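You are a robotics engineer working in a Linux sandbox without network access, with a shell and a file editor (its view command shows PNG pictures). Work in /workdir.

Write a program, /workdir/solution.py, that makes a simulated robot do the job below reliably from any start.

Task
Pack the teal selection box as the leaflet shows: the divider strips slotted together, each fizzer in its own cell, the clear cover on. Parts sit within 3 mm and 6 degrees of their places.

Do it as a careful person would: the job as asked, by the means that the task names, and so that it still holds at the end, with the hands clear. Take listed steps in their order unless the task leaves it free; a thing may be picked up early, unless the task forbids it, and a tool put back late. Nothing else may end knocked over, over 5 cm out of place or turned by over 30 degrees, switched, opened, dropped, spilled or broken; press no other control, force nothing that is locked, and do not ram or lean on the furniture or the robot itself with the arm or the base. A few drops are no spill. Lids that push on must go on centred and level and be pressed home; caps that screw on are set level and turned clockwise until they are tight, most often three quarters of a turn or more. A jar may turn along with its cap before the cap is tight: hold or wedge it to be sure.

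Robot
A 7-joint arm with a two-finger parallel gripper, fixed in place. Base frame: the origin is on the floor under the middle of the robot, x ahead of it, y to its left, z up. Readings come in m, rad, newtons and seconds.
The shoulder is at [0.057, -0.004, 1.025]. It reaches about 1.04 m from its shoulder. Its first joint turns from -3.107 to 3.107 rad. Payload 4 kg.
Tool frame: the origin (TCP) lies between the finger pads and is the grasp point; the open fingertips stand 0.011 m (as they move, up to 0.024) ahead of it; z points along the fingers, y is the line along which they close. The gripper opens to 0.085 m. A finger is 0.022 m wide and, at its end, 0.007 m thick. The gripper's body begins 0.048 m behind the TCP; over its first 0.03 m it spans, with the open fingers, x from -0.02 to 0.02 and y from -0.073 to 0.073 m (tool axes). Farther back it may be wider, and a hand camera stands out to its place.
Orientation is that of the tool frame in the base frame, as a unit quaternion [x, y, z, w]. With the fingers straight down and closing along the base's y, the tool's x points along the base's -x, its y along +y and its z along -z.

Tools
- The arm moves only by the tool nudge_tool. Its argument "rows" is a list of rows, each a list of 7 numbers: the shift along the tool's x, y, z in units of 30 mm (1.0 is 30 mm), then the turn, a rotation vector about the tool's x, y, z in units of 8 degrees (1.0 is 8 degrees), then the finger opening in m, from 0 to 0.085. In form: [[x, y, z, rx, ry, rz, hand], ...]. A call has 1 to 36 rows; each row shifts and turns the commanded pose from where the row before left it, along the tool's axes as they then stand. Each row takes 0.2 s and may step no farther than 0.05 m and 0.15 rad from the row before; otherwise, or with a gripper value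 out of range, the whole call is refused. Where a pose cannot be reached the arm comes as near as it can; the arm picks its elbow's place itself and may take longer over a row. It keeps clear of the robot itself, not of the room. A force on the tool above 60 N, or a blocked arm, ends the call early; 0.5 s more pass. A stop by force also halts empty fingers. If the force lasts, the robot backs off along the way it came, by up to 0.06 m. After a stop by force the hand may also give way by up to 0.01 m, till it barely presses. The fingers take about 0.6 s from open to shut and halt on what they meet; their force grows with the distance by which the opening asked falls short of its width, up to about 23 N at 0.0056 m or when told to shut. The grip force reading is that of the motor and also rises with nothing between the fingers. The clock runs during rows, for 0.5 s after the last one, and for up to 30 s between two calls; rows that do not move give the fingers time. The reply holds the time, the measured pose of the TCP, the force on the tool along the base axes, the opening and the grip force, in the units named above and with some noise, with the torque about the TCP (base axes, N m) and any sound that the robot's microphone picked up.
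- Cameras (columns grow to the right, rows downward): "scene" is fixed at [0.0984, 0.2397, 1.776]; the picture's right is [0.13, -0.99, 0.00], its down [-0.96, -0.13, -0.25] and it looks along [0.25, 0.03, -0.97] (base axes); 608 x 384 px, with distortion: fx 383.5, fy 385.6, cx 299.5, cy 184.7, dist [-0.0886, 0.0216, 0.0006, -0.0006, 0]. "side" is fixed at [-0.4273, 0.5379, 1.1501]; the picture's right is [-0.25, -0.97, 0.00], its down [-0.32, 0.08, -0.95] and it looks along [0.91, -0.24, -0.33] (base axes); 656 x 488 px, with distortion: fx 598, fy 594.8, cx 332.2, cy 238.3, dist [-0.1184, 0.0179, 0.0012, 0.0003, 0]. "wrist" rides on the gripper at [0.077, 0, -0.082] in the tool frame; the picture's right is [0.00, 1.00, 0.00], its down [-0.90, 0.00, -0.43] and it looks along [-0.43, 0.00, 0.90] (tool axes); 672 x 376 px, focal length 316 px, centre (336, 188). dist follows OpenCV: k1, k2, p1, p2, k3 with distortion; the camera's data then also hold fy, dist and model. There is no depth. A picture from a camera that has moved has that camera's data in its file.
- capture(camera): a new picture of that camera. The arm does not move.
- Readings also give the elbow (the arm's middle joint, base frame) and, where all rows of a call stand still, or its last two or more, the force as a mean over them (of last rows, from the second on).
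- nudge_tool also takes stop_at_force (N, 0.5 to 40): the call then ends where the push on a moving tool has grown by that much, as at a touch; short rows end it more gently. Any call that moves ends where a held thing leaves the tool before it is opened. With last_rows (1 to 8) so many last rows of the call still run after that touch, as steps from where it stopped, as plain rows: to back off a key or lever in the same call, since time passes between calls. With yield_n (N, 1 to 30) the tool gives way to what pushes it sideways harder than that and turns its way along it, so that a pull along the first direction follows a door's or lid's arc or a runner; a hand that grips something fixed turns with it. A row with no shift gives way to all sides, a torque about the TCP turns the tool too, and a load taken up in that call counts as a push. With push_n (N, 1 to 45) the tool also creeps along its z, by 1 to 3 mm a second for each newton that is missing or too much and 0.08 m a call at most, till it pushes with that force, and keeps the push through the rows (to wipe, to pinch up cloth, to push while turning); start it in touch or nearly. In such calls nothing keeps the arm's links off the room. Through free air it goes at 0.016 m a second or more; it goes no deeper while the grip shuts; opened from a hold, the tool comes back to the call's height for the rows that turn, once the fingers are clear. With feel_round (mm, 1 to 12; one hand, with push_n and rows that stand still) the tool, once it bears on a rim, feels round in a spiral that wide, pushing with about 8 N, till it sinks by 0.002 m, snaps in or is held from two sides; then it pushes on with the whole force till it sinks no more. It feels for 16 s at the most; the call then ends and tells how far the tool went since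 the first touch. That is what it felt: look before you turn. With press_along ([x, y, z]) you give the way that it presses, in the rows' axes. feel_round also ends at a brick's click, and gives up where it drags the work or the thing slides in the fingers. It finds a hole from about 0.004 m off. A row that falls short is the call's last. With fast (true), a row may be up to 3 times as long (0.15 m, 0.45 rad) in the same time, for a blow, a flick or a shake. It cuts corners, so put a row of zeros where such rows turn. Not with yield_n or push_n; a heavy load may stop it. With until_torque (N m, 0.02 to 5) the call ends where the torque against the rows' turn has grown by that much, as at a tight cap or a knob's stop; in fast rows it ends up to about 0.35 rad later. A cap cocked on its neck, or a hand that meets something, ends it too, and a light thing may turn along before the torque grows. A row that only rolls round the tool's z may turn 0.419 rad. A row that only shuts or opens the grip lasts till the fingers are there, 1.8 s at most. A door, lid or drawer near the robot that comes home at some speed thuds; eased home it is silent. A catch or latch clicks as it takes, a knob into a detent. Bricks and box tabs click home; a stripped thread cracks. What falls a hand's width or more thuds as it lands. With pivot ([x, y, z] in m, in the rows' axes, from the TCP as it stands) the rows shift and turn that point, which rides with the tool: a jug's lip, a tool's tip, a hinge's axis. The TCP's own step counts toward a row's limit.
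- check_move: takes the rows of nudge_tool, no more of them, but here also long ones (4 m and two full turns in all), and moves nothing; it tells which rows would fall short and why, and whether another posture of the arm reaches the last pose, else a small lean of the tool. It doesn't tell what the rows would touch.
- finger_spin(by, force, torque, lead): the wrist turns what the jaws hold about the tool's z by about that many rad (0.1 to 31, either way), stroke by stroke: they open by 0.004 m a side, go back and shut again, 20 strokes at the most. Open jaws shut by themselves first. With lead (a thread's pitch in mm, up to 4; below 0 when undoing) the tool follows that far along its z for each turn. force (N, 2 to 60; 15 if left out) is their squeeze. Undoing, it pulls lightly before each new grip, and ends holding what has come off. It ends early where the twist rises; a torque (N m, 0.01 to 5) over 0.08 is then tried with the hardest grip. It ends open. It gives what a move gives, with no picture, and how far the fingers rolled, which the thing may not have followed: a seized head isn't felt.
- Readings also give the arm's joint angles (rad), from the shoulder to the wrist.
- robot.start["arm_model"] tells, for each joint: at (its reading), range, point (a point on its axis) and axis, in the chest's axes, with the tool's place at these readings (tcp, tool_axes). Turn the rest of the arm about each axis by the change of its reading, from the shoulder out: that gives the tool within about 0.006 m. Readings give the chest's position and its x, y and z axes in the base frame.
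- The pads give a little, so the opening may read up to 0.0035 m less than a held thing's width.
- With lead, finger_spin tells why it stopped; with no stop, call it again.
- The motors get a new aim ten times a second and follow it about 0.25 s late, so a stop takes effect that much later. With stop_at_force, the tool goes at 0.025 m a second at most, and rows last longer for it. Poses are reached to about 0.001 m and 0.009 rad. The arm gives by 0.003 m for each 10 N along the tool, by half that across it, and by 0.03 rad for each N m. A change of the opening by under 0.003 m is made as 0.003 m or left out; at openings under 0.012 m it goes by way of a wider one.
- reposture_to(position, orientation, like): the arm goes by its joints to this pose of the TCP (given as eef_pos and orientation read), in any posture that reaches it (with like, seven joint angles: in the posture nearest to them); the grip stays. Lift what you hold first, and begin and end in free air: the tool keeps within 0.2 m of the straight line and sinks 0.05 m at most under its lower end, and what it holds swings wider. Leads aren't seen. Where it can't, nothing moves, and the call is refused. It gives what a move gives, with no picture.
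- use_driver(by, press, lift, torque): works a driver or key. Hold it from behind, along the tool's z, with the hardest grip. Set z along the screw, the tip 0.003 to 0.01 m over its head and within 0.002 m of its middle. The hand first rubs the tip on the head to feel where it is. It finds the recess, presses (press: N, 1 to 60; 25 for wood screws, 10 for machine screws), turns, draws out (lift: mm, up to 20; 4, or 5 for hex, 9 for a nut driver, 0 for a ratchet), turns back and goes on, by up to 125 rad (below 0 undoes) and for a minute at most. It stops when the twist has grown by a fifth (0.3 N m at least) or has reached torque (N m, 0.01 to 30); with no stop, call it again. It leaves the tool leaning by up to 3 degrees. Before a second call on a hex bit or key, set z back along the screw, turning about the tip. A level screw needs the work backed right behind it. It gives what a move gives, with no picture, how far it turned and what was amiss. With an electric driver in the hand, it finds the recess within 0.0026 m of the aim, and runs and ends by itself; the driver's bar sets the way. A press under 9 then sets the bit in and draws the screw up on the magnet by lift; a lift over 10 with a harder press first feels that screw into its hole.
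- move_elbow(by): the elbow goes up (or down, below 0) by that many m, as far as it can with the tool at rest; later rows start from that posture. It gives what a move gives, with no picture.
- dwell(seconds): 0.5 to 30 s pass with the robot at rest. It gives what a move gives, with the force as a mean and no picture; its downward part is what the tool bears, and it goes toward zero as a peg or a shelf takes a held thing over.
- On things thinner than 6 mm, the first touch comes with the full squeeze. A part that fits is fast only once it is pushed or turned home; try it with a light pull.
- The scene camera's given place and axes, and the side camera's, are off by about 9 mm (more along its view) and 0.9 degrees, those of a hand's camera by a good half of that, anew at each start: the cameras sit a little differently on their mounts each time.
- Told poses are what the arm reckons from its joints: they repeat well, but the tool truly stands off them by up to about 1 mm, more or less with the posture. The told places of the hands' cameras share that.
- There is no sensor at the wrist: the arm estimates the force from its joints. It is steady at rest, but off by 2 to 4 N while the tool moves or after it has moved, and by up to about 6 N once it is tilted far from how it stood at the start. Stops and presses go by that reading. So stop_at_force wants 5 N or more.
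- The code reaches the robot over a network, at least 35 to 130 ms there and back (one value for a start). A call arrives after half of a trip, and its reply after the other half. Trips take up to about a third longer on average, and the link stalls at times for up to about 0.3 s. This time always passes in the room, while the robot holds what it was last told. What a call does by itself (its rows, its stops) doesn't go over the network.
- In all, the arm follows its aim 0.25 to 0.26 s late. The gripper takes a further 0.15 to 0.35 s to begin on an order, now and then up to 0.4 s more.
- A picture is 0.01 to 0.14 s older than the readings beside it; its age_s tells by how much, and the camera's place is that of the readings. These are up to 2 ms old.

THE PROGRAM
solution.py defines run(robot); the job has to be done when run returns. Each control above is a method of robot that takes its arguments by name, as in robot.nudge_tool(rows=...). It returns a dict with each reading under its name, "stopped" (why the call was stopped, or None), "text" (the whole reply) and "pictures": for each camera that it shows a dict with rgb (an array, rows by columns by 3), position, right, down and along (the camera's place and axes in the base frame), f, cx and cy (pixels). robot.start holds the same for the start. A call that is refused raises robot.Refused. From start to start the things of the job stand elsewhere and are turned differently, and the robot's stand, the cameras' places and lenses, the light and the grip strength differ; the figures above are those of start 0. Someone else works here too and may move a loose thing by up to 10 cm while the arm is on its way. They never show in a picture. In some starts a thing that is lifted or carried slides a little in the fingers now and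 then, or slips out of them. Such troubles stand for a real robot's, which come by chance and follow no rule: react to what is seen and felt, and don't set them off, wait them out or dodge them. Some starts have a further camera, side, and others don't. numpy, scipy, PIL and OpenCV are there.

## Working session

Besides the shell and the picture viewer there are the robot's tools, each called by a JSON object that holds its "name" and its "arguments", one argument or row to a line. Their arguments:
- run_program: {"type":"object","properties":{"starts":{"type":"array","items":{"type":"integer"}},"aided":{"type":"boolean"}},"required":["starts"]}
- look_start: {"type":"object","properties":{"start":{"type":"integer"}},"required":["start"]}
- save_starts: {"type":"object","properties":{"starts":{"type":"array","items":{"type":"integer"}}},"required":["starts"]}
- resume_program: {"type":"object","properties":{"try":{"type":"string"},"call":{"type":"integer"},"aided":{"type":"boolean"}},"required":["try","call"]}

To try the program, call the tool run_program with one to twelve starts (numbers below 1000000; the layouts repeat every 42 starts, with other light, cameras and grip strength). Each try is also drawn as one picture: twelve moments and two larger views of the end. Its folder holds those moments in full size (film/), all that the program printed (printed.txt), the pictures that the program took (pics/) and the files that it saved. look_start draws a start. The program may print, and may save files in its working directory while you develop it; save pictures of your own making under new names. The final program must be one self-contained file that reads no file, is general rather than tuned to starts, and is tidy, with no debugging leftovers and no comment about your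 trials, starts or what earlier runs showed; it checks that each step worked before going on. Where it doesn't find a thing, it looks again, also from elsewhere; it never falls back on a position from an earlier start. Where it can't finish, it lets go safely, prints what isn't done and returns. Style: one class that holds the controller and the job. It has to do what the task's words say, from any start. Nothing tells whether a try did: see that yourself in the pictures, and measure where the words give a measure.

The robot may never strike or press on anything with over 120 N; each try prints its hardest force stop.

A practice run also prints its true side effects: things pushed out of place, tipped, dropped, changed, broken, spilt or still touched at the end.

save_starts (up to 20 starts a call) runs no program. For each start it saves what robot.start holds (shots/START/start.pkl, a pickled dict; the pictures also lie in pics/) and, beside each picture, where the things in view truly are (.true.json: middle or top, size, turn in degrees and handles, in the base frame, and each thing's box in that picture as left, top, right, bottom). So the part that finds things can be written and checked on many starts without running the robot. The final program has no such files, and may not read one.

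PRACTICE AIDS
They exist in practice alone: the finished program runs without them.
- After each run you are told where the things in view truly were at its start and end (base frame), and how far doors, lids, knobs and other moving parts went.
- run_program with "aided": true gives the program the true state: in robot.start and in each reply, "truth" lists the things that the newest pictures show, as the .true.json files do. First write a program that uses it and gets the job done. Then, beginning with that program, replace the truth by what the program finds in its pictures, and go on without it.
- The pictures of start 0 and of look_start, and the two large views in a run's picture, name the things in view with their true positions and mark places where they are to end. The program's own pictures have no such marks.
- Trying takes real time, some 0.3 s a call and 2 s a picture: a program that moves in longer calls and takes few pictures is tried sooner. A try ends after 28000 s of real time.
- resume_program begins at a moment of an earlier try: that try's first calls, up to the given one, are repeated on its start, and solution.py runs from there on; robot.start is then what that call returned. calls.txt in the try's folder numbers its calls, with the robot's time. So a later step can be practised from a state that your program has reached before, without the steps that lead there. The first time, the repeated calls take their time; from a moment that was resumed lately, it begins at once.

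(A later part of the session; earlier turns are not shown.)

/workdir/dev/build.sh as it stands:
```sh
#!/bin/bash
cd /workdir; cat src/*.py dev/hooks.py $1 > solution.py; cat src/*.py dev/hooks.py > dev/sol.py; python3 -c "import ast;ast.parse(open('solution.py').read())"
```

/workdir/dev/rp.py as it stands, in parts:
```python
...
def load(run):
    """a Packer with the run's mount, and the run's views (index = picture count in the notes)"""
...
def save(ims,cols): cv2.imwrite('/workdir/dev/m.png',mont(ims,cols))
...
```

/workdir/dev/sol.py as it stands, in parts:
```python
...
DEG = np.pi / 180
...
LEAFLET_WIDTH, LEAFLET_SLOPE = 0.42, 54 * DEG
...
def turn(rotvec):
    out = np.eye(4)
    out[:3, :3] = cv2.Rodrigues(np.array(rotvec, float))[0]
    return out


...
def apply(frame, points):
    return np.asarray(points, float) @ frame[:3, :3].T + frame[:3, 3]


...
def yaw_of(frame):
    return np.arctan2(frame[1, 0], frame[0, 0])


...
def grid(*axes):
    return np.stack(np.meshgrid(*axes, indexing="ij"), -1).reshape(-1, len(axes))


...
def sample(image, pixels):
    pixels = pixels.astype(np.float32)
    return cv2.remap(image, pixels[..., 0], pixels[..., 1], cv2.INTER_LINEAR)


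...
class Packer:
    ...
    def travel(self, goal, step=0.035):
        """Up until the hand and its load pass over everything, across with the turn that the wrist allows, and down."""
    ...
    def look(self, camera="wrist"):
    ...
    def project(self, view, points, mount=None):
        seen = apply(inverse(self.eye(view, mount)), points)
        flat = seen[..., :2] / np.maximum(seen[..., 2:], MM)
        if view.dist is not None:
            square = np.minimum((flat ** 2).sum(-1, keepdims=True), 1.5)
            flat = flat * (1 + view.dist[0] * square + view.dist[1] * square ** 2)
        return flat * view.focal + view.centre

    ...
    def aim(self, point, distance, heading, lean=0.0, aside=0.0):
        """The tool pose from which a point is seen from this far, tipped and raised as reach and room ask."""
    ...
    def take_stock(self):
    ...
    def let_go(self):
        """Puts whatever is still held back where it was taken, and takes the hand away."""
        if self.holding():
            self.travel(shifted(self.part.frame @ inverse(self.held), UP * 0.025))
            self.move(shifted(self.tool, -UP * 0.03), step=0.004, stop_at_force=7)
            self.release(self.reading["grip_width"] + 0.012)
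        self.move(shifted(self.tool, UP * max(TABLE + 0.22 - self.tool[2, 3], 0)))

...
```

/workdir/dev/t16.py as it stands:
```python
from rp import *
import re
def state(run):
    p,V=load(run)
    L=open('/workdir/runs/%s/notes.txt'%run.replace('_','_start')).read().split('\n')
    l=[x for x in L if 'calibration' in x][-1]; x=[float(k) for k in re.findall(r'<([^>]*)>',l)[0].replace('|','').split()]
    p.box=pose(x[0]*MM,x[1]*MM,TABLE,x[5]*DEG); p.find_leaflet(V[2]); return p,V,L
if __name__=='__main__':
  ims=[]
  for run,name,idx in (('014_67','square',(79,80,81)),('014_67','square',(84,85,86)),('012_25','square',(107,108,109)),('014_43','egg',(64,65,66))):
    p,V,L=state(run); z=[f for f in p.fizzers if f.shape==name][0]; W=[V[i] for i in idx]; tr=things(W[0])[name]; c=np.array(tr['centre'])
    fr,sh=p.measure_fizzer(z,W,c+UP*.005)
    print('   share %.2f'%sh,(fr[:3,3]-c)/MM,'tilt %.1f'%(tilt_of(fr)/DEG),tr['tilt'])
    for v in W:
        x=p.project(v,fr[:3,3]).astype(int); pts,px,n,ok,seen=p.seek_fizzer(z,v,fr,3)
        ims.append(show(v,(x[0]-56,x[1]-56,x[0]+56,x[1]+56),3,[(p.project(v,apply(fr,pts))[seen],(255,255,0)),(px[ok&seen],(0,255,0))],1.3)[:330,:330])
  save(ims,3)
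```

{"name": "run_program", "arguments": {
  "starts": [17,18,19,21,23,26,27,28,29,31],
  "aided": true
}}

```text
start 17: the program ran to its end; ended at 703 s after 433 calls; force stops 0; side effects: none; picture: runs/027_start17/film.png
truly, at the start (base frame, m): selection box middle [0.602, 0.362, 0.754], turned -48.0 degrees; long divider strip middle [0.735, 0.137, 0.758], turned -44.0 degrees; selection box cover middle [0.79, 0.194, 0.774], turned -44.0 degrees; short divider strip middle [0.676, 0.163, 0.758], turned -44.0 degrees; short divider strip middle [0.763, 0.078, 0.758], turned -44.0 degrees; short divider strip middle [0.703, 0.104, 0.758], turned -44.0 degrees; heart fizzer middle [0.355, 0.509, 0.763], turned 73.0 degrees; star fizzer middle [0.496, 0.489, 0.763], turned -37.0 degrees; egg fizzer middle [0.237, 0.565, 0.759], turned 126.0 degrees; round fizzer middle [0.377, 0.675, 0.763], turned 59.0 degrees; clover fizzer middle [0.408, 0.553, 0.763], turned 21.0 degrees; flower fizzer middle [0.368, 0.433, 0.76], turned -162.0 degrees; square fizzer middle [0.475, 0.605, 0.76], turned 33.0 degrees; hexagon fizzer middle [0.326, 0.631, 0.763], turned 83.0 degrees; fizzer board middle [0.401, 0.538, 0.744], turned -46.0 degrees
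truly, at the end (base frame, m): selection box middle [0.601, 0.361, 0.754], turned -46.0 degrees; long divider strip middle [0.601, 0.361, 0.755], turned -46.0 degrees; selection box cover middle [0.601, 0.36, 0.774], turned -46.0 degrees; short divider strip middle [0.601, 0.361, 0.755], turned 44.0 degrees; short divider strip middle [0.566, 0.398, 0.755], turned 44.0 degrees; short divider strip middle [0.637, 0.324, 0.755], turned 44.0 degrees; heart fizzer middle [0.567, 0.435, 0.76], turned -46.0 degrees; star fizzer middle [0.602, 0.398, 0.76], turned -48.0 degrees; egg fizzer middle [0.637, 0.36, 0.76], turned -47.0 degrees; round fizzer middle [0.674, 0.324, 0.76], turned -95.0 degrees; clover fizzer middle [0.527, 0.399, 0.76], turned 44.0 degrees; flower fizzer middle [0.564, 0.362, 0.76], turned -167.0 degrees; square fizzer middle [0.6, 0.326, 0.76], turned -46.0 degrees; hexagon fizzer middle [0.636, 0.288, 0.76], turned 73.0 degrees; leaflet middle [0.746, 0.489, 0.873], turned -45.0 degrees; strip and cover board middle [0.763, 0.166, 0.748], turned -44.0 degrees
truly, parts that move: kitchen scale tare button slides from 0 (shut) to 2 (open) mm: -0 at the start, -0 to -0 on the way, -0 at the end
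The box is packed.
real 908 s, cpu 35 s, 121 pictures

start 18: the program ran to its end; ended at 788 s after 476 calls; force stops 0; side effects: none; picture: runs/027_start18/film.png
truly, at the start (base frame, m): selection box middle [0.51, 0.435, 0.754], turned -37.0 degrees; long divider strip middle [0.656, 0.218, 0.758], turned -46.0 degrees; selection box cover middle [0.713, 0.273, 0.774], turned -46.0 degrees; short divider strip middle [0.597, 0.246, 0.758], turned -46.0 degrees; short divider strip middle [0.682, 0.158, 0.758], turned -46.0 degrees; short divider strip middle [0.623, 0.186, 0.758], turned -46.0 degrees; heart fizzer middle [0.306, 0.57, 0.763], turned -45.0 degrees; star fizzer middle [0.412, 0.586, 0.763], turned -45.0 degrees; egg fizzer middle [0.184, 0.638, 0.763], turned -27.0 degrees; round fizzer middle [0.226, 0.684, 0.763], turned -66.0 degrees; clover fizzer middle [0.387, 0.651, 0.763], turned -9.0 degrees; flower fizzer middle [0.351, 0.526, 0.763], turned -45.0 degrees; square fizzer middle [0.301, 0.738, 0.763], turned 3.0 degrees; hexagon fizzer middle [0.262, 0.615, 0.763], turned -45.0 degrees; fizzer board middle [0.314, 0.622, 0.744], turned -45.0 degrees
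truly, at the end (base frame, m): selection box middle [0.508, 0.436, 0.754], turned -38.0 degrees; long divider strip middle [0.508, 0.435, 0.755], turned -38.0 degrees; selection box cover middle [0.508, 0.436, 0.774], turned -38.0 degrees; short divider strip middle [0.508, 0.435, 0.755], turned 52.0 degrees; short divider strip middle [0.467, 0.467, 0.755], turned 52.0 degrees; short divider strip middle [0.55, 0.404, 0.755], turned 52.0 degrees; heart fizzer middle [0.463, 0.504, 0.76], turned -38.0 degrees; star fizzer middle [0.505, 0.473, 0.76], turned -34.0 degrees; egg fizzer middle [0.544, 0.44, 0.76], turned -36.0 degrees; round fizzer middle [0.586, 0.409, 0.76], turned -83.0 degrees; clover fizzer middle [0.43, 0.463, 0.76], turned -37.0 degrees; flower fizzer middle [0.472, 0.431, 0.76], turned -38.0 degrees; square fizzer middle [0.513, 0.399, 0.76], turned 54.0 degrees; hexagon fizzer middle [0.555, 0.368, 0.76], turned -38.0 degrees; leaflet middle [0.666, 0.581, 0.873], turned -45.0 degrees; strip and cover board middle [0.685, 0.246, 0.748], turned -46.0 degrees
truly, parts that move: kitchen scale tare button slides from 0 (shut) to 2 (open) mm: -0 at the start, -0 to -0 on the way, -0 at the end
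The box is packed.
real 996 s, cpu 44 s, 137 pictures

start 19: the program ran to its end; ended at 1005 s after 582 calls; force stops 0; side effects: none; picture: runs/027_start19/film.png
truly, at the start (base frame, m): selection box middle [0.437, 0.312, 0.754], turned -52.0 degrees; long divider strip middle [0.606, 0.047, 0.758], turned -44.0 degrees; selection box cover middle [0.661, 0.104, 0.774], turned -44.0 degrees; short divider strip middle [0.546, 0.073, 0.758], turned -44.0 degrees; short divider strip middle [0.634, -0.012, 0.758], turned -44.0 degrees; short divider strip middle [0.574, 0.014, 0.758], turned -44.0 degrees; heart fizzer middle [0.098, 0.493, 0.76], turned 43.0 degrees; star fizzer middle [0.334, 0.435, 0.763], turned 33.0 degrees; egg fizzer middle [0.209, 0.384, 0.759], turned 15.0 degrees; round fizzer middle [0.265, 0.575, 0.763], turned -124.0 degrees; clover fizzer middle [0.255, 0.507, 0.763], turned -146.0 degrees; flower fizzer middle [0.288, 0.394, 0.763], turned -42.0 degrees; square fizzer middle [0.155, 0.542, 0.763], turned 109.0 degrees; hexagon fizzer middle [0.195, 0.478, 0.763], turned -42.0 degrees; fizzer board middle [0.246, 0.488, 0.744], turned -42.0 degrees; kitchen scale tare button middle [0.266, 0.677, 0.759], slid to -0.0 (shut 0.0, open 0.002)
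truly, at the end (base frame, m): selection box middle [0.439, 0.312, 0.754], turned -51.0 degrees; long divider strip middle [0.439, 0.312, 0.755], turned -51.0 degrees; selection box cover middle [0.438, 0.313, 0.774], turned -51.0 degrees; short divider strip middle [0.438, 0.312, 0.755], turned 39.0 degrees; short divider strip middle [0.406, 0.352, 0.755], turned 39.0 degrees; short divider strip middle [0.472, 0.272, 0.755], turned 39.0 degrees; heart fizzer middle [0.411, 0.388, 0.76], turned -49.0 degrees; star fizzer middle [0.443, 0.351, 0.76], turned 17.0 degrees; egg fizzer middle [0.474, 0.307, 0.76], turned -53.0 degrees; round fizzer middle [0.507, 0.268, 0.76], turned 53.0 degrees; clover fizzer middle [0.369, 0.356, 0.76], turned -139.0 degrees; flower fizzer middle [0.402, 0.315, 0.76], turned -50.0 degrees; square fizzer middle [0.434, 0.275, 0.76], turned 128.0 degrees; hexagon fizzer middle [0.467, 0.235, 0.76], turned -52.0 degrees; leaflet middle [0.595, 0.439, 0.873], turned -45.0 degrees; fizzer board middle [0.246, 0.488, 0.744], turned -42.0 degrees
truly, parts that move: kitchen scale tare button slides from 0 (shut) to 2 (open) mm: -0 at the start, -0 to -0 on the way, -0 at the end; mould lid turns from 0 (shut) to 172 (open) degrees: -0 at the start, -0 to -0 on the way, -0 at the end
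The box is packed.
real 1208 s, cpu 63 s, 162 pictures

start 21: the program ran to its end; ended at 824 s after 495 calls; force stops 0; side effects: none; picture: runs/027_start21/film.png
truly, at the start (base frame, m): selection box middle [0.439, 0.421, 0.754], turned -39.0 degrees; long divider strip middle [0.627, 0.18, 0.758], turned -44.0 degrees; selection box cover middle [0.682, 0.236, 0.774], turned -44.0 degrees; short divider strip middle [0.567, 0.206, 0.758], turned -44.0 degrees; short divider strip middle [0.654, 0.121, 0.758], turned -44.0 degrees; short divider strip middle [0.595, 0.147, 0.758], turned -44.0 degrees; heart fizzer middle [0.235, 0.653, 0.763], turned 180.0 degrees; star fizzer middle [0.358, 0.581, 0.763], turned -45.0 degrees; egg fizzer middle [0.175, 0.725, 0.76], turned -153.0 degrees; round fizzer middle [0.205, 0.532, 0.76], turned 160.0 degrees; clover fizzer middle [0.312, 0.624, 0.763], turned -45.0 degrees; flower fizzer middle [0.296, 0.507, 0.763], turned 46.0 degrees; square fizzer middle [0.293, 0.718, 0.76], turned -62.0 degrees; hexagon fizzer middle [0.169, 0.629, 0.763], turned 128.0 degrees; fizzer board middle [0.26, 0.617, 0.744], turned -45.0 degrees
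truly, at the end (base frame, m): selection box middle [0.439, 0.421, 0.754], turned -40.0 degrees; long divider strip middle [0.44, 0.421, 0.755], turned -40.0 degrees; selection box cover middle [0.44, 0.42, 0.774], turned -40.0 degrees; short divider strip middle [0.44, 0.421, 0.755], turned 50.0 degrees; short divider strip middle [0.4, 0.454, 0.755], turned 50.0 degrees; short divider strip middle [0.48, 0.388, 0.755], turned 50.0 degrees; heart fizzer middle [0.397, 0.492, 0.76], turned -40.0 degrees; star fizzer middle [0.437, 0.459, 0.76], turned -39.0 degrees; egg fizzer middle [0.476, 0.424, 0.76], turned -39.0 degrees; round fizzer middle [0.516, 0.392, 0.76], turned 157.0 degrees; clover fizzer middle [0.363, 0.451, 0.76], turned -40.0 degrees; flower fizzer middle [0.403, 0.418, 0.76], turned 20.0 degrees; square fizzer middle [0.443, 0.384, 0.76], turned 51.0 degrees; hexagon fizzer middle [0.483, 0.351, 0.76], turned 141.0 degrees; leaflet middle [0.595, 0.581, 0.873], turned -45.0 degrees; fizzer board middle [0.26, 0.617, 0.744], turned -45.0 degrees
truly, parts that move: kitchen scale tare button slides from 0 (shut) to 2 (open) mm: -0 at the start, -0 to -0 on the way, -0 at the end
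The box is packed.
real 1024 s, cpu 45 s, 136 pictures

start 23: the program ran to its end; ended at 745 s after 430 calls; force stops 0; side effects: none; picture: runs/027_start23/film.png
truly, at the start (base frame, m): selection box middle [0.636, 0.339, 0.754], turned -45.0 degrees; long divider strip middle [0.771, 0.099, 0.758], turned -43.0 degrees; selection box cover middle [0.825, 0.156, 0.774], turned -43.0 degrees; short divider strip middle [0.711, 0.124, 0.758], turned -43.0 degrees; short divider strip middle [0.799, 0.04, 0.758], turned -43.0 degrees; short divider strip middle [0.739, 0.065, 0.758], turned -43.0 degrees; heart fizzer middle [0.394, 0.659, 0.759], turned 166.0 degrees; star fizzer middle [0.505, 0.446, 0.763], turned -96.0 degrees; egg fizzer middle [0.428, 0.383, 0.76], turned 108.0 degrees; round fizzer middle [0.492, 0.565, 0.763], turned -105.0 degrees; clover fizzer middle [0.459, 0.623, 0.76], turned -131.0 degrees; flower fizzer middle [0.304, 0.558, 0.76], turned 178.0 degrees; square fizzer middle [0.466, 0.495, 0.763], turned 122.0 degrees; hexagon fizzer middle [0.348, 0.604, 0.76], turned -134.0 degrees; fizzer board middle [0.441, 0.506, 0.744], turned -43.0 degrees; leaflet middle [0.769, 0.471, 0.873], turned -44.0 degrees
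truly, at the end (base frame, m): selection box middle [0.635, 0.338, 0.754], turned -44.0 degrees; long divider strip middle [0.635, 0.339, 0.755], turned -44.0 degrees; selection box cover middle [0.636, 0.339, 0.774], turned -44.0 degrees; short divider strip middle [0.635, 0.338, 0.755], turned 46.0 degrees; short divider strip middle [0.598, 0.375, 0.755], turned 45.0 degrees; short divider strip middle [0.672, 0.302, 0.755], turned 46.0 degrees; heart fizzer middle [0.6, 0.411, 0.76], turned -44.0 degrees; star fizzer middle [0.637, 0.376, 0.76], turned -119.0 degrees; egg fizzer middle [0.671, 0.338, 0.76], turned -46.0 degrees; round fizzer middle [0.709, 0.303, 0.76], turned -106.0 degrees; clover fizzer middle [0.561, 0.374, 0.76], turned -133.0 degrees; flower fizzer middle [0.598, 0.338, 0.76], turned 135.0 degrees; square fizzer middle [0.636, 0.302, 0.76], turned 135.0 degrees; hexagon fizzer middle [0.672, 0.266, 0.76], turned -164.0 degrees; leaflet middle [0.769, 0.471, 0.873], turned -44.0 degrees; fizzer board middle [0.441, 0.506, 0.744], turned -43.0 degrees
truly, parts that move: kitchen scale tare button slides from 0 (shut) to 2 (open) mm: -0 at the start, -0 to -0 on the way, -0 at the end
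The box is packed.
real 985 s, cpu 42 s, 123 pictures

start 26: the program ran to its end; ended at 817 s after 480 calls; force stops 0; side effects: none; picture: runs/027_start26/film.png
truly, at the start (base frame, m): selection box middle [0.494, 0.446, 0.754], turned -45.0 degrees; long divider strip middle [0.641, 0.24, 0.758], turned -44.0 degrees; selection box cover middle [0.696, 0.297, 0.774], turned -44.0 degrees; short divider strip middle [0.581, 0.267, 0.758], turned -44.0 degrees; short divider strip middle [0.668, 0.181, 0.758], turned -44.0 degrees; short divider strip middle [0.609, 0.207, 0.758], turned -44.0 degrees; heart fizzer middle [0.287, 0.6, 0.763], turned -45.0 degrees; star fizzer middle [0.414, 0.623, 0.763], turned -153.0 degrees; egg fizzer middle [0.154, 0.655, 0.759], turned 63.0 degrees; round fizzer middle [0.323, 0.765, 0.76], turned -110.0 degrees; clover fizzer middle [0.318, 0.665, 0.763], turned -58.0 degrees; flower fizzer middle [0.225, 0.706, 0.763], turned -47.0 degrees; square fizzer middle [0.369, 0.715, 0.76], turned 139.0 degrees; hexagon fizzer middle [0.215, 0.628, 0.763], turned -107.0 degrees
truly, at the end (base frame, m): selection box middle [0.494, 0.446, 0.754], turned -44.0 degrees; long divider strip middle [0.495, 0.446, 0.755], turned -44.0 degrees; selection box cover middle [0.494, 0.447, 0.774], turned -44.0 degrees; short divider strip middle [0.494, 0.446, 0.755], turned 46.0 degrees; short divider strip middle [0.457, 0.482, 0.755], turned 46.0 degrees; short divider strip middle [0.532, 0.41, 0.755], turned 46.0 degrees; heart fizzer middle [0.457, 0.518, 0.76], turned -45.0 degrees; star fizzer middle [0.492, 0.481, 0.76], turned 168.0 degrees; egg fizzer middle [0.53, 0.447, 0.76], turned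 -41.0 degrees; round fizzer middle [0.569, 0.409, 0.76], turned -58.0 degrees; clover fizzer middle [0.419, 0.481, 0.76], turned -44.0 degrees; flower fizzer middle [0.456, 0.445, 0.76], turned 137.0 degrees; square fizzer middle [0.494, 0.409, 0.76], turned -134.0 degrees; hexagon fizzer middle [0.531, 0.373, 0.76], turned -103.0 degrees; leaflet middle [0.632, 0.623, 0.873], turned -47.0 degrees; strip and cover board middle [0.669, 0.269, 0.748], turned -45.0 degrees
truly, parts that move: kitchen scale tare button slides from 0 (shut) to 2 (open) mm: -0 at the start, -0 to -0 on the way, -0 at the end
The box is packed.
real 1029 s, cpu 46 s, 136 pictures

start 27: the program ran to its end; ended at 1011 s after 597 calls; force stops 0; side effects: none; picture: runs/027_start27/film.png
truly, at the start (base frame, m): selection box middle [0.437, 0.414, 0.754], turned -46.0 degrees; long divider strip middle [0.568, 0.161, 0.758], turned -43.0 degrees; selection box cover middle [0.622, 0.218, 0.774], turned -43.0 degrees; short divider strip middle [0.507, 0.186, 0.758], turned -43.0 degrees; short divider strip middle [0.596, 0.102, 0.758], turned -43.0 degrees; short divider strip middle [0.536, 0.128, 0.758], turned -43.0 degrees; heart fizzer middle [0.217, 0.533, 0.763], turned -45.0 degrees; star fizzer middle [0.17, 0.497, 0.76], turned 145.0 degrees; egg fizzer middle [0.102, 0.629, 0.763], turned 170.0 degrees; round fizzer middle [0.231, 0.638, 0.763], turned -45.0 degrees; clover fizzer middle [0.29, 0.545, 0.763], turned 41.0 degrees; flower fizzer middle [0.262, 0.49, 0.763], turned -45.0 degrees; square fizzer middle [0.201, 0.715, 0.763], turned 73.0 degrees; hexagon fizzer middle [0.172, 0.578, 0.763], turned -45.0 degrees; fizzer board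 middle [0.224, 0.586, 0.744], turned -45.0 degrees; leaflet middle [0.56, 0.546, 0.873], turned -45.0 degrees
truly, at the end (base frame, m): selection box middle [0.435, 0.415, 0.754], turned -47.0 degrees; long divider strip middle [0.435, 0.415, 0.755], turned -47.0 degrees; selection box cover middle [0.435, 0.415, 0.774], turned -47.0 degrees; short divider strip middle [0.436, 0.415, 0.755], turned 43.0 degrees; short divider strip middle [0.4, 0.453, 0.755], turned 43.0 degrees; short divider strip middle [0.471, 0.377, 0.755], turned 43.0 degrees; heart fizzer middle [0.403, 0.488, 0.76], turned -46.0 degrees; star fizzer middle [0.437, 0.45, 0.76], turned 169.0 degrees; egg fizzer middle [0.472, 0.414, 0.76], turned -48.0 degrees; round fizzer middle [0.507, 0.376, 0.76], turned -38.0 degrees; clover fizzer middle [0.363, 0.454, 0.76], turned 44.0 degrees; flower fizzer middle [0.398, 0.415, 0.76], turned -46.0 degrees; square fizzer middle [0.433, 0.378, 0.76], turned 132.0 degrees; hexagon fizzer middle [0.469, 0.34, 0.76], turned -47.0 degrees; leaflet middle [0.56, 0.546, 0.873], turned -45.0 degrees; fizzer board middle [0.224, 0.586, 0.744], turned -45.0 degrees
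truly, parts that move: mould lid turns from 0 (shut) to 172 (open) degrees: -0 at the start, -0 to -0 on the way, -0 at the end; kitchen scale tare button slides from 0 (shut) to 2 (open) mm: -0 at the start, -0 to -0 on the way, -0 at the end
The box is packed.
real 1269 s, cpu 58 s, 160 pictures

start 28: the program ran to its end; ended at 793 s after 467 calls; force stops 0; side effects: none; picture: runs/027_start28/film.png
truly, at the start (base frame, m): selection box middle [0.566, 0.34, 0.754], turned -45.0 degrees; long divider strip middle [0.708, 0.112, 0.758], turned -45.0 degrees; selection box cover middle [0.764, 0.168, 0.774], turned -45.0 degrees; short divider strip middle [0.649, 0.139, 0.758], turned -45.0 degrees; short divider strip middle [0.735, 0.053, 0.758], turned -45.0 degrees; short divider strip middle [0.676, 0.079, 0.758], turned -45.0 degrees; heart fizzer middle [0.362, 0.489, 0.763], turned 129.0 degrees; star fizzer middle [0.492, 0.473, 0.763], turned -55.0 degrees; egg fizzer middle [0.285, 0.504, 0.763], turned 112.0 degrees; round fizzer middle [0.325, 0.547, 0.763], turned 52.0 degrees; clover fizzer middle [0.307, 0.641, 0.76], turned -140.0 degrees; flower fizzer middle [0.423, 0.434, 0.763], turned 99.0 degrees; square fizzer middle [0.271, 0.567, 0.763], turned -58.0 degrees; hexagon fizzer middle [0.401, 0.618, 0.76], turned 15.0 degrees
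truly, at the end (base frame, m): selection box middle [0.566, 0.339, 0.754], turned -45.0 degrees; long divider strip middle [0.566, 0.339, 0.755], turned -45.0 degrees; selection box cover middle [0.565, 0.34, 0.774], turned -45.0 degrees; short divider strip middle [0.566, 0.339, 0.755], turned 45.0 degrees; short divider strip middle [0.529, 0.375, 0.755], turned 45.0 degrees; short divider strip middle [0.603, 0.302, 0.755], turned 45.0 degrees; heart fizzer middle [0.527, 0.413, 0.76], turned -45.0 degrees; star fizzer middle [0.566, 0.375, 0.76], turned 170.0 degrees; egg fizzer middle [0.601, 0.339, 0.76], turned -48.0 degrees; round fizzer middle [0.64, 0.304, 0.76], turned 30.0 degrees; clover fizzer middle [0.491, 0.376, 0.76], turned -136.0 degrees; flower fizzer middle [0.528, 0.339, 0.76], turned 77.0 degrees; square fizzer middle [0.566, 0.302, 0.76], turned -46.0 degrees; hexagon fizzer middle [0.601, 0.266, 0.76], turned 16.0 degrees; leaflet middle [0.701, 0.475, 0.873], turned -45.0 degrees; strip and cover board middle [0.737, 0.141, 0.748], turned -45.0 degrees
truly, parts that move: mould lid turns from 0 (shut) to 172 (open) degrees: -0 at the start, -0 to -0 on the way, -0 at the end; kitchen scale tare button slides from 0 (shut) to 2 (open) mm: -0 at the start, -0 to -0 on the way, -0 at the end
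The box is packed.
real 1038 s, cpu 41 s, 133 pictures

start 29: the program ran to its end; ended at 858 s after 517 calls; force stops 0; side effects: none; picture: runs/027_start29/film.png
truly, at the start (base frame, m): selection box middle [0.583, 0.407, 0.754], turned -42.0 degrees; long divider strip middle [0.707, 0.175, 0.758], turned -46.0 degrees; selection box cover middle [0.763, 0.231, 0.774], turned -46.0 degrees; short divider strip middle [0.648, 0.203, 0.758], turned -46.0 degrees; short divider strip middle [0.733, 0.116, 0.758], turned -46.0 degrees; short divider strip middle [0.674, 0.143, 0.758], turned -46.0 degrees; heart fizzer middle [0.358, 0.529, 0.763], turned -45.0 degrees; star fizzer middle [0.434, 0.655, 0.76], turned 137.0 degrees; egg fizzer middle [0.231, 0.583, 0.761], turned -100.0 degrees; round fizzer middle [0.462, 0.515, 0.763], turned 26.0 degrees; clover fizzer middle [0.411, 0.571, 0.763], turned 126.0 degrees; flower fizzer middle [0.4, 0.426, 0.76], turned 110.0 degrees; square fizzer middle [0.323, 0.723, 0.761], turned 1.0 degrees; hexagon fizzer middle [0.346, 0.636, 0.763], turned 23.0 degrees; fizzer board middle [0.366, 0.581, 0.744], turned -45.0 degrees
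truly, at the end (base frame, m): selection box middle [0.582, 0.406, 0.754], turned -43.0 degrees; long divider strip middle [0.582, 0.406, 0.755], turned -43.0 degrees; selection box cover middle [0.583, 0.406, 0.774], turned -43.0 degrees; short divider strip middle [0.582, 0.406, 0.755], turned 47.0 degrees; short divider strip middle [0.544, 0.441, 0.755], turned 47.0 degrees; short divider strip middle [0.62, 0.37, 0.755], turned 47.0 degrees; heart fizzer middle [0.543, 0.479, 0.76], turned -45.0 degrees; star fizzer middle [0.581, 0.443, 0.76], turned 175.0 degrees; egg fizzer middle [0.617, 0.408, 0.76], turned -42.0 degrees; round fizzer middle [0.657, 0.372, 0.76], turned 170.0 degrees; clover fizzer middle [0.506, 0.439, 0.76], turned 138.0 degrees; flower fizzer middle [0.545, 0.405, 0.76], turned 137.0 degrees; square fizzer middle [0.583, 0.369, 0.76], turned -133.0 degrees; hexagon fizzer middle [0.621, 0.334, 0.76], turned 16.0 degrees; leaflet middle [0.701, 0.546, 0.873], turned -45.0 degrees; strip and cover board middle [0.735, 0.203, 0.748], turned -46.0 degrees
truly, parts that move: mould lid turns from 0 (shut) to 172 (open) degrees: -0 at the start, -0 to -0 on the way, -0 at the end; kitchen scale tare button slides from 0 (shut) to 2 (open) mm: -0 at the start, -0 to -0 on the way, -0 at the end
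The box is packed.
real 1086 s, cpu 46 s, 141 pictures

start 31: the program ran to its end; ended at 857 s after 492 calls; force stops 0; side effects: none; picture: runs/027_start31/film.png
truly, at the start (base frame, m): selection box middle [0.436, 0.346, 0.754], turned -44.0 degrees; long divider strip middle [0.567, 0.112, 0.758], turned -45.0 degrees; selection box cover middle [0.623, 0.168, 0.774], turned -45.0 degrees; short divider strip middle [0.508, 0.139, 0.758], turned -45.0 degrees; short divider strip middle [0.594, 0.053, 0.758], turned -45.0 degrees; short divider strip middle [0.535, 0.079, 0.758], turned -45.0 degrees; heart fizzer middle [0.134, 0.559, 0.763], turned -102.0 degrees; star fizzer middle [0.236, 0.467, 0.763], turned -143.0 degrees; egg fizzer middle [0.253, 0.568, 0.763], turned -27.0 degrees; round fizzer middle [0.188, 0.625, 0.763], turned -13.0 degrees; clover fizzer middle [0.281, 0.517, 0.763], turned -49.0 degrees; flower fizzer middle [0.198, 0.394, 0.76], turned -177.0 degrees; square fizzer middle [0.09, 0.52, 0.76], turned -39.0 degrees; hexagon fizzer middle [0.342, 0.481, 0.763], turned -50.0 degrees; fizzer board middle [0.229, 0.513, 0.744], turned -49.0 degrees; kitchen scale tare button middle [0.231, 0.712, 0.759], slid to -0.0 (shut 0.0, open 0.002)
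truly, at the end (base frame, m): selection box middle [0.435, 0.346, 0.754], turned -46.0 degrees; long divider strip middle [0.435, 0.346, 0.755], turned -46.0 degrees; selection box cover middle [0.435, 0.346, 0.774], turned -46.0 degrees; short divider strip middle [0.435, 0.346, 0.755], turned 44.0 degrees; short divider strip middle [0.399, 0.383, 0.755], turned 45.0 degrees; short divider strip middle [0.471, 0.309, 0.755], turned 44.0 degrees; heart fizzer middle [0.4, 0.42, 0.76], turned -46.0 degrees; star fizzer middle [0.434, 0.381, 0.76], turned 168.0 degrees; egg fizzer middle [0.471, 0.346, 0.76], turned -44.0 degrees; round fizzer middle [0.508, 0.309, 0.76], turned -35.0 degrees; clover fizzer middle [0.361, 0.383, 0.76], turned -46.0 degrees; flower fizzer middle [0.398, 0.346, 0.76], turned -166.0 degrees; square fizzer middle [0.434, 0.309, 0.76], turned -48.0 degrees; hexagon fizzer middle [0.47, 0.272, 0.76], turned 135.0 degrees; leaflet middle [0.56, 0.475, 0.873], turned -45.0 degrees; strip and cover board middle [0.595, 0.14, 0.748], turned -45.0 degrees
truly, parts that move: kitchen scale tare button slides from 0 (shut) to 2 (open) mm: -0 at the start, -0 to -0 on the way, -0 at the end; mould lid turns from 0 (shut) to 172 (open) degrees: -0 at the start, -0 to -0 on the way, -0 at the end
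The box is packed.
real 1068 s, cpu 57 s, 141 pictures
```

```bash
cd /workdir; python3 dev/endacc.py 027; ls start0 start0/pics shots/0 shots/0/pics; python3 - <<'E'
import json,glob
for f in glob.glob('/workdir/shots/0/pics/*scene*.true.json'):
    d=json.load(open(f)); print(type(d), d.keys() if isinstance(d,dict) else len(d))
    t=d['things'] if isinstance(d,dict) else d
    for x in t: print({k:v for k,v in x.items() if k not in('box',)})
    if isinstance(d,dict): print({k:v for k,v in d.items() if k!='things'})
E
```

```text
027_start17 hea 1.2/0 sta 0.1/-2 egg 1.3/-1 rou 0.7/0 clo 0.8/0 flo 0.7/-1 squ 2.1/0 hex 1.5/-1 sel 1.0/0
027_start18 hea 0.9/0 sta 1.2/4 egg 1.2/2 rou 0.3/0 clo 0.3/1 flo 0.8/0 squ 0.8/2 hex 2.1/0 sel 0.0/0
027_start19 hea 1.4/2 sta 2.1/-4 egg 2.4/-2 rou 1.7/0 clo 0.3/2 flo 0.5/1 squ 0.8/-1 hex 0.6/-1 sel 1.4/0
027_start21 hea 0.9/0 sta 1.3/1 egg 0.6/1 rou 0.9/0 clo 0.8/0 flo 1.1/0 squ 1.1/1 hex 1.4/1 sel 1.4/0
027_start23 hea 2.7/0 sta 2.5/-3 egg 1.5/-2 rou 0.5/0 clo 1.0/1 flo 1.0/-1 squ 1.3/-1 hex 1.4/0 sel 1.4/0
027_start26 hea 1.4/-1 sta 2.7/-4 egg 1.1/3 rou 1.9/0 clo 0.5/0 flo 0.9/1 squ 0.3/0 hex 0.7/1 sel 1.0/0
027_start27 hea 2.8/1 sta 2.1/0 egg 0.1/-1 rou 0.6/0 clo 0.6/1 flo 0.9/1 squ 0.4/-1 hex 0.2/0 sel 0.0/0
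027_start28 hea 2.6/0 sta 1.2/-1 egg 2.2/-3 rou 1.4/0 clo 1.3/-1 flo 0.9/2 squ 0.4/-1 hex 1.7/1 sel 1.4/0
027_start29 hea 0.4/-2 sta 0.1/2 egg 2.1/1 rou 0.2/0 clo 1.2/1 flo 0.7/0 squ 0.1/0 hex 0.6/-1 sel 1.0/0
027_start31 hea 0.5/0 sta 2.9/-2 egg 1.2/2 rou 0.7/0 clo 1.0/0 flo 0.3/0 squ 0.1/-2 hex 0.5/1 sel 0.0/0
shots/0:
pics
start.pkl

shots/0/pics:
000_scene.json
000_scene.png
000_scene.true.json
000_side.json
000_side.png
000_side.true.json
000_wrist.json
000_wrist.png
000_wrist.true.json

start0:
pics

start0/pics:
000_scene.json
000_scene.png
000_side.json
000_side.png
000_wrist.json
000_wrist.png
<class 'dict'> dict_keys(['time_s', 'things'])
{'name': 'selection box', 'centre': [0.465, 0.358, 0.754], 'size': [0.224, 0.122, 0.028], 'yaw': -44.0, 'tilt': 0, 'foot_top_z': [0.74, 0.768]}
{'name': 'long divider strip', 'centre': [0.64, 0.084, 0.758], 'size': [0.206, 0.003, 0.022], 'yaw': -46.0, 'tilt': 0, 'foot_top_z': [0.747, 0.769]}
{'name': 'selection box cover', 'centre': [0.697, 0.138, 0.774], 'size': [0.22, 0.118, 0.053], 'yaw': -46.0, 'tilt': 0, 'foot_top_z': [0.747, 0.8]}
{'name': 'short divider strip', 'centre': [0.581, 0.112, 0.758], 'size': [0.104, 0.003, 0.022], 'yaw': -46.0, 'tilt': 0, 'foot_top_z': [0.747, 0.769]}
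{'name': 'short divider strip', 'centre': [0.665, 0.024, 0.758], 'size': [0.104, 0.003, 0.022], 'yaw': -46.0, 'tilt': 0, 'foot_top_z': [0.747, 0.769]}
{'name': 'short divider strip', 'centre': [0.607, 0.052, 0.758], 'size': [0.104, 0.003, 0.022], 'yaw': -46.0, 'tilt': 0, 'foot_top_z': [0.747, 0.769]}
{'name': 'heart fizzer', 'centre': [0.25, 0.479, 0.763], 'size': [0.037, 0.033, 0.032], 'yaw': -51.0, 'tilt': 0, 'foot_top_z': [0.747, 0.779]}
{'name': 'star fizzer', 'centre': [0.388, 0.497, 0.763], 'size': [0.038, 0.037, 0.032], 'yaw': 32.0, 'tilt': 0, 'foot_top_z': [0.747, 0.779]}
{'name': 'egg fizzer', 'centre': [0.186, 0.436, 0.754], 'size': [0.031, 0.038, 0.032], 'yaw': 125.0, 'tilt': 90, 'foot_top_z': [0.734, 0.774]}
{'name': 'round fizzer', 'centre': [0.167, 0.556, 0.763], 'size': [0.035, 0.035, 0.032], 'yaw': -99.0, 'tilt': 0, 'foot_top_z': [0.747, 0.779]}
{'name': 'clover fizzer', 'centre': [0.315, 0.533, 0.763], 'size': [0.038, 0.038, 0.032], 'yaw': -51.0, 'tilt': 0, 'foot_top_z': [0.747, 0.779]}
{'name': 'flower fizzer', 'centre': [0.263, 0.576, 0.763], 'size': [0.033, 0.037, 0.032], 'yaw': 74.0, 'tilt': 0, 'foot_top_z': [0.747, 0.779]}
{'name': 'square fizzer', 'centre': [0.327, 0.603, 0.76], 'size': [0.031, 0.031, 0.032], 'yaw': -49.0, 'tilt': 22, 'foot_top_z': [0.739, 0.781]}
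{'name': 'hexagon fizzer', 'centre': [0.248, 0.646, 0.763], 'size': [0.034, 0.039, 0.032], 'yaw': 147.0, 'tilt': 0, 'foot_top_z': [0.747, 0.779]}
{'name': 'strip and cover board', 'centre': [0.669, 0.111, 0.748], 'size': [0.24, 0.204, 0.016], 'yaw': -46.0, 'tilt': 0, 'foot_top_z': [0.74, 0.755]}
{'time_s': 0.0}
```

View /workdir/runs/027_start19/film.png

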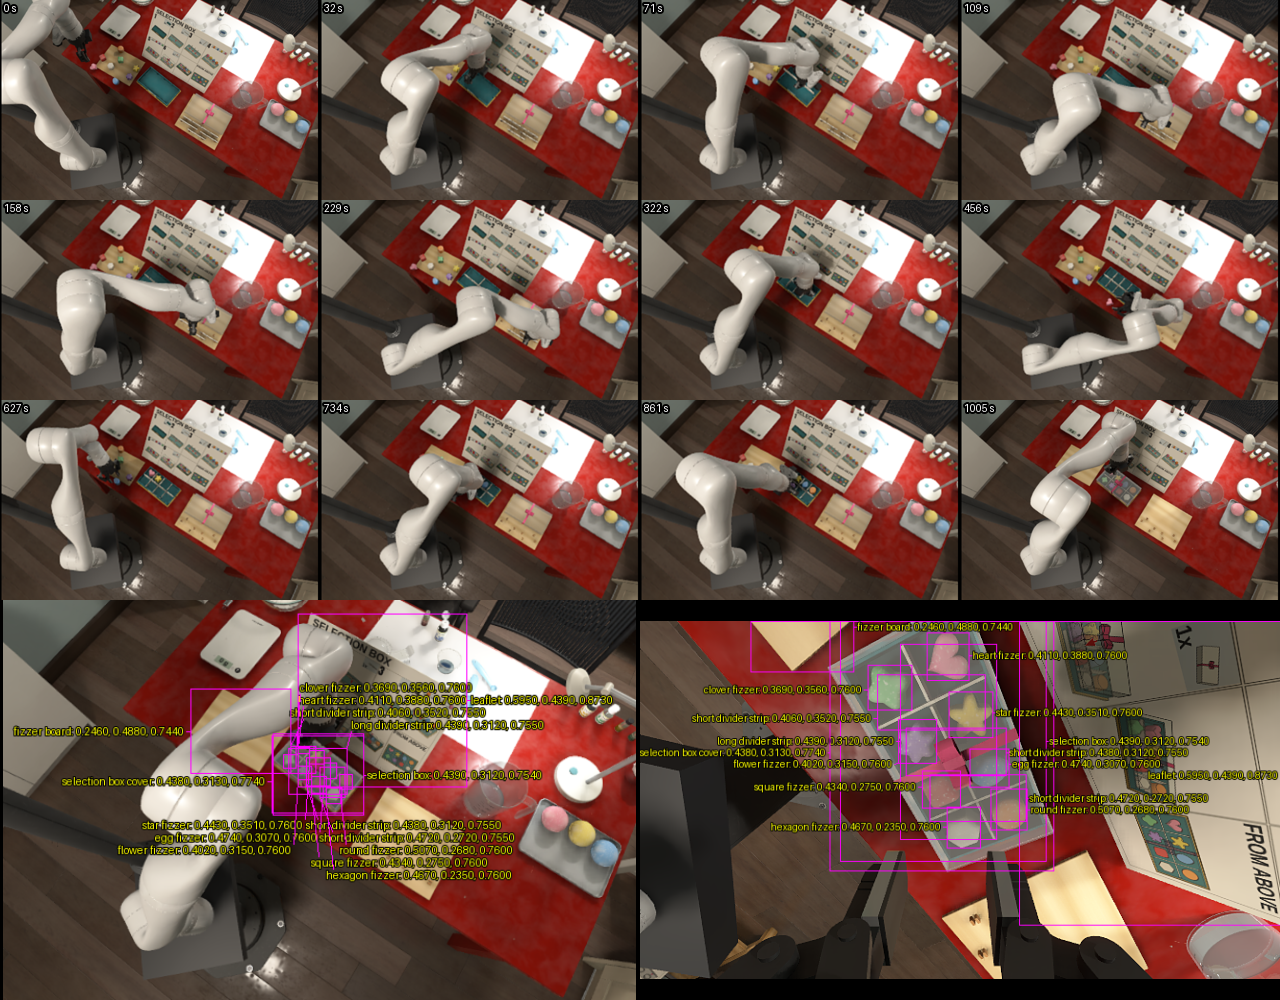

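```bash
cd /workdir; ls dev/*.png dev/*.jpg 2>/dev/null | head -40; ls runs | head -20; cat > dev/t32.py <<'E'
from t16 import *
p,V,L=state('027_19')
sheet=p.leaflet@turn([LEAFLET_SLOPE,0,0])
best=[]
for i,v in enumerate(V):
    if v is None or v.tool is None: continue
    P=apply(sheet,[(0.04,0.0,0),(0.2,0.0,0),(0.2,0.11,0),(0.04,0.11,0)]); px=p.project(v,P)
    if np.all((px>0)&(px<(672,376))): best.append((cv2.contourArea(px.astype(np.float32)),i))
best.sort(reverse=True); print(best[:5])
ims=[]
for _,i in best[:2]:
    v=V[i]; g=grid(np.arange(0.13,-0.01,-0.00025),np.arange(0,0.22,0.00025),[0])[:,[1,0,2]].reshape(560,-1,3)
    ims.append(np.ascontiguousarray(sample(v.rgb,p.project(v,apply(sheet,g)))[:,:,::-1].clip(0,255).astype(np.uint8)))
save(ims,1)
E
cd dev; python3 t32.py
```

```text
dev/m.png
dev/m1.png
dev/m2.png
002_start1
005_start0
006_start0
007_start0
008_start0
009_start0
010_start0
011_start10
011_start22
011_start25
011_start4
011_start8
011_start9
012_start0
012_start1
012_start25
012_start3
013_start1
013_start25
014_start42
[(7276.224748893692, 2)]
```

View /workdir/dev/m.png

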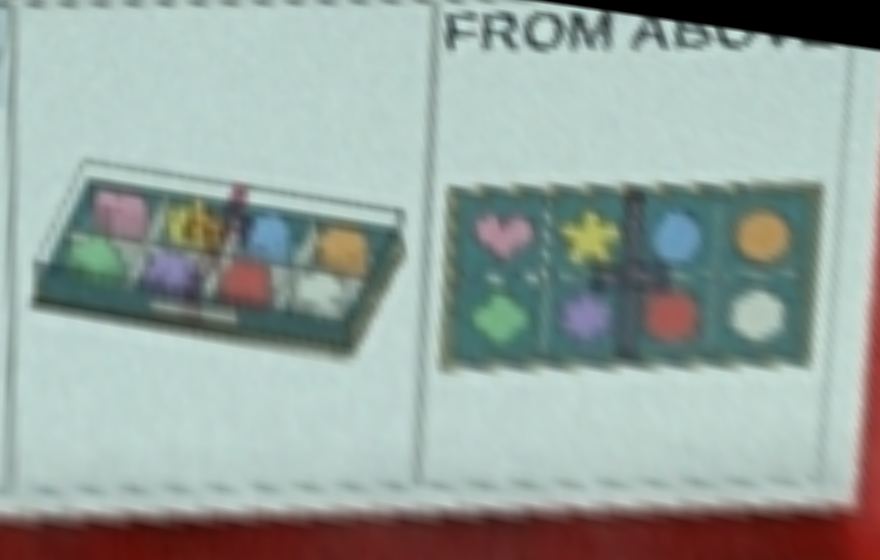

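```bash
cd /workdir; cat > dev/x_leaf.py <<'E'

def _main(p):
    p.take_stock()
    sheet = p.leaflet @ turn([LEAFLET_SLOPE, 0, 0])
    for x, d, lean, spin in ((0.158, 0.16, -0.2, 130), (0.158, 0.13, -0.2, 130), (0.158, 0.13, 0.0, 150), (0.158, 0.15, -0.3, 165)):
        p.travel(p.aim(apply(sheet, (x, 0.062, 0)), d, yaw_of(p.leaflet) + (spin - 90) * DEG, lean))
        p.look(); p.note("leaf")
    p.let_go()
E
dev/build.sh dev/x_leaf.py
```

```text
(no output)
```

{"name": "run_program", "arguments": {
  "starts": [31],
  "aided": true
}}

```text
start 31: the program ran to its end; ended at 46 s after 33 calls; force stops 0; side effects: none; picture: runs/028_start31/film.png
truly, at the start (base frame, m): selection box middle [0.436, 0.346, 0.754], turned -44.0 degrees; long divider strip middle [0.567, 0.112, 0.758], turned -45.0 degrees; selection box cover middle [0.623, 0.168, 0.774], turned -45.0 degrees; short divider strip middle [0.508, 0.139, 0.758], turned -45.0 degrees; short divider strip middle [0.594, 0.053, 0.758], turned -45.0 degrees; short divider strip middle [0.535, 0.079, 0.758], turned -45.0 degrees; heart fizzer middle [0.134, 0.559, 0.763], turned -102.0 degrees; star fizzer middle [0.236, 0.467, 0.763], turned -143.0 degrees; egg fizzer middle [0.253, 0.568, 0.763], turned -27.0 degrees; round fizzer middle [0.188, 0.625, 0.763], turned -13.0 degrees; clover fizzer middle [0.281, 0.517, 0.763], turned -49.0 degrees; flower fizzer middle [0.198, 0.394, 0.76], turned -177.0 degrees; square fizzer middle [0.09, 0.52, 0.76], turned -39.0 degrees; hexagon fizzer middle [0.342, 0.481, 0.763], turned -50.0 degrees; fizzer board middle [0.229, 0.513, 0.744], turned -49.0 degrees; kitchen scale tare button middle [0.231, 0.712, 0.759],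 slid to -0.0 (shut 0.0, open 0.002)
truly, at the end (base frame, m): selection box middle [0.436, 0.346, 0.754], turned -44.0 degrees; long divider strip middle [0.567, 0.112, 0.758], turned -45.0 degrees; selection box cover middle [0.623, 0.168, 0.774], turned -45.0 degrees; short divider strip middle [0.508, 0.139, 0.758], turned -45.0 degrees; short divider strip middle [0.594, 0.053, 0.758], turned -45.0 degrees; short divider strip middle [0.535, 0.079, 0.758], turned -45.0 degrees; heart fizzer middle [0.134, 0.559, 0.763], turned -102.0 degrees; star fizzer middle [0.236, 0.467, 0.763], turned -143.0 degrees; egg fizzer middle [0.253, 0.568, 0.763], turned -27.0 degrees; round fizzer middle [0.188, 0.625, 0.763], turned -13.0 degrees; clover fizzer middle [0.281, 0.517, 0.763], turned -49.0 degrees; flower fizzer middle [0.198, 0.394, 0.76], turned -177.0 degrees; square fizzer middle [0.09, 0.52, 0.76], turned -39.0 degrees; hexagon fizzer middle [0.342, 0.481, 0.763], turned -50.0 degrees; leaflet middle [0.567, 0.477, 0.873], turned -43.0 degrees; strip and cover board middle [0.595, 0.14, 0.748], turned -45.0 degrees
truly, parts that move: kitchen scale tare button slides from 0 (shut) to 2 (open) mm: -0 at the start, -0 to -0 on the way, -0 at the end; mould lid turns from 0 (shut) to 172 (open) degrees: -0 at the start, -0 to -0 on the way, -0 at the end
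real 59 s, cpu 3 s, 14 pictures
```

```bash
cd /workdir/dev; cat > t32.py <<'E'
from t16 import *
p,V,L=state('028_31')
sheet=p.leaflet@turn([LEAFLET_SLOPE,0,0])
ims=[]
for i in (11,12,13,14):
    v=V[i]; g=grid(np.arange(0.1,0.02,-0.0002),np.arange(0.095,0.225,0.0002),[0])[:,[1,0,2]]; g=g.reshape(len(np.arange(0.1,0.02,-0.0002)),-1,3)
    im=np.ascontiguousarray(sample(v.rgb,p.project(v,apply(sheet,g)))[:,:,::-1].clip(0,255).astype(np.uint8)); ims.append(im); cv2.imwrite('leaf%d.png'%i,im)
save(ims,2)
E
python3 t32.py
```

```text
(no output)
```

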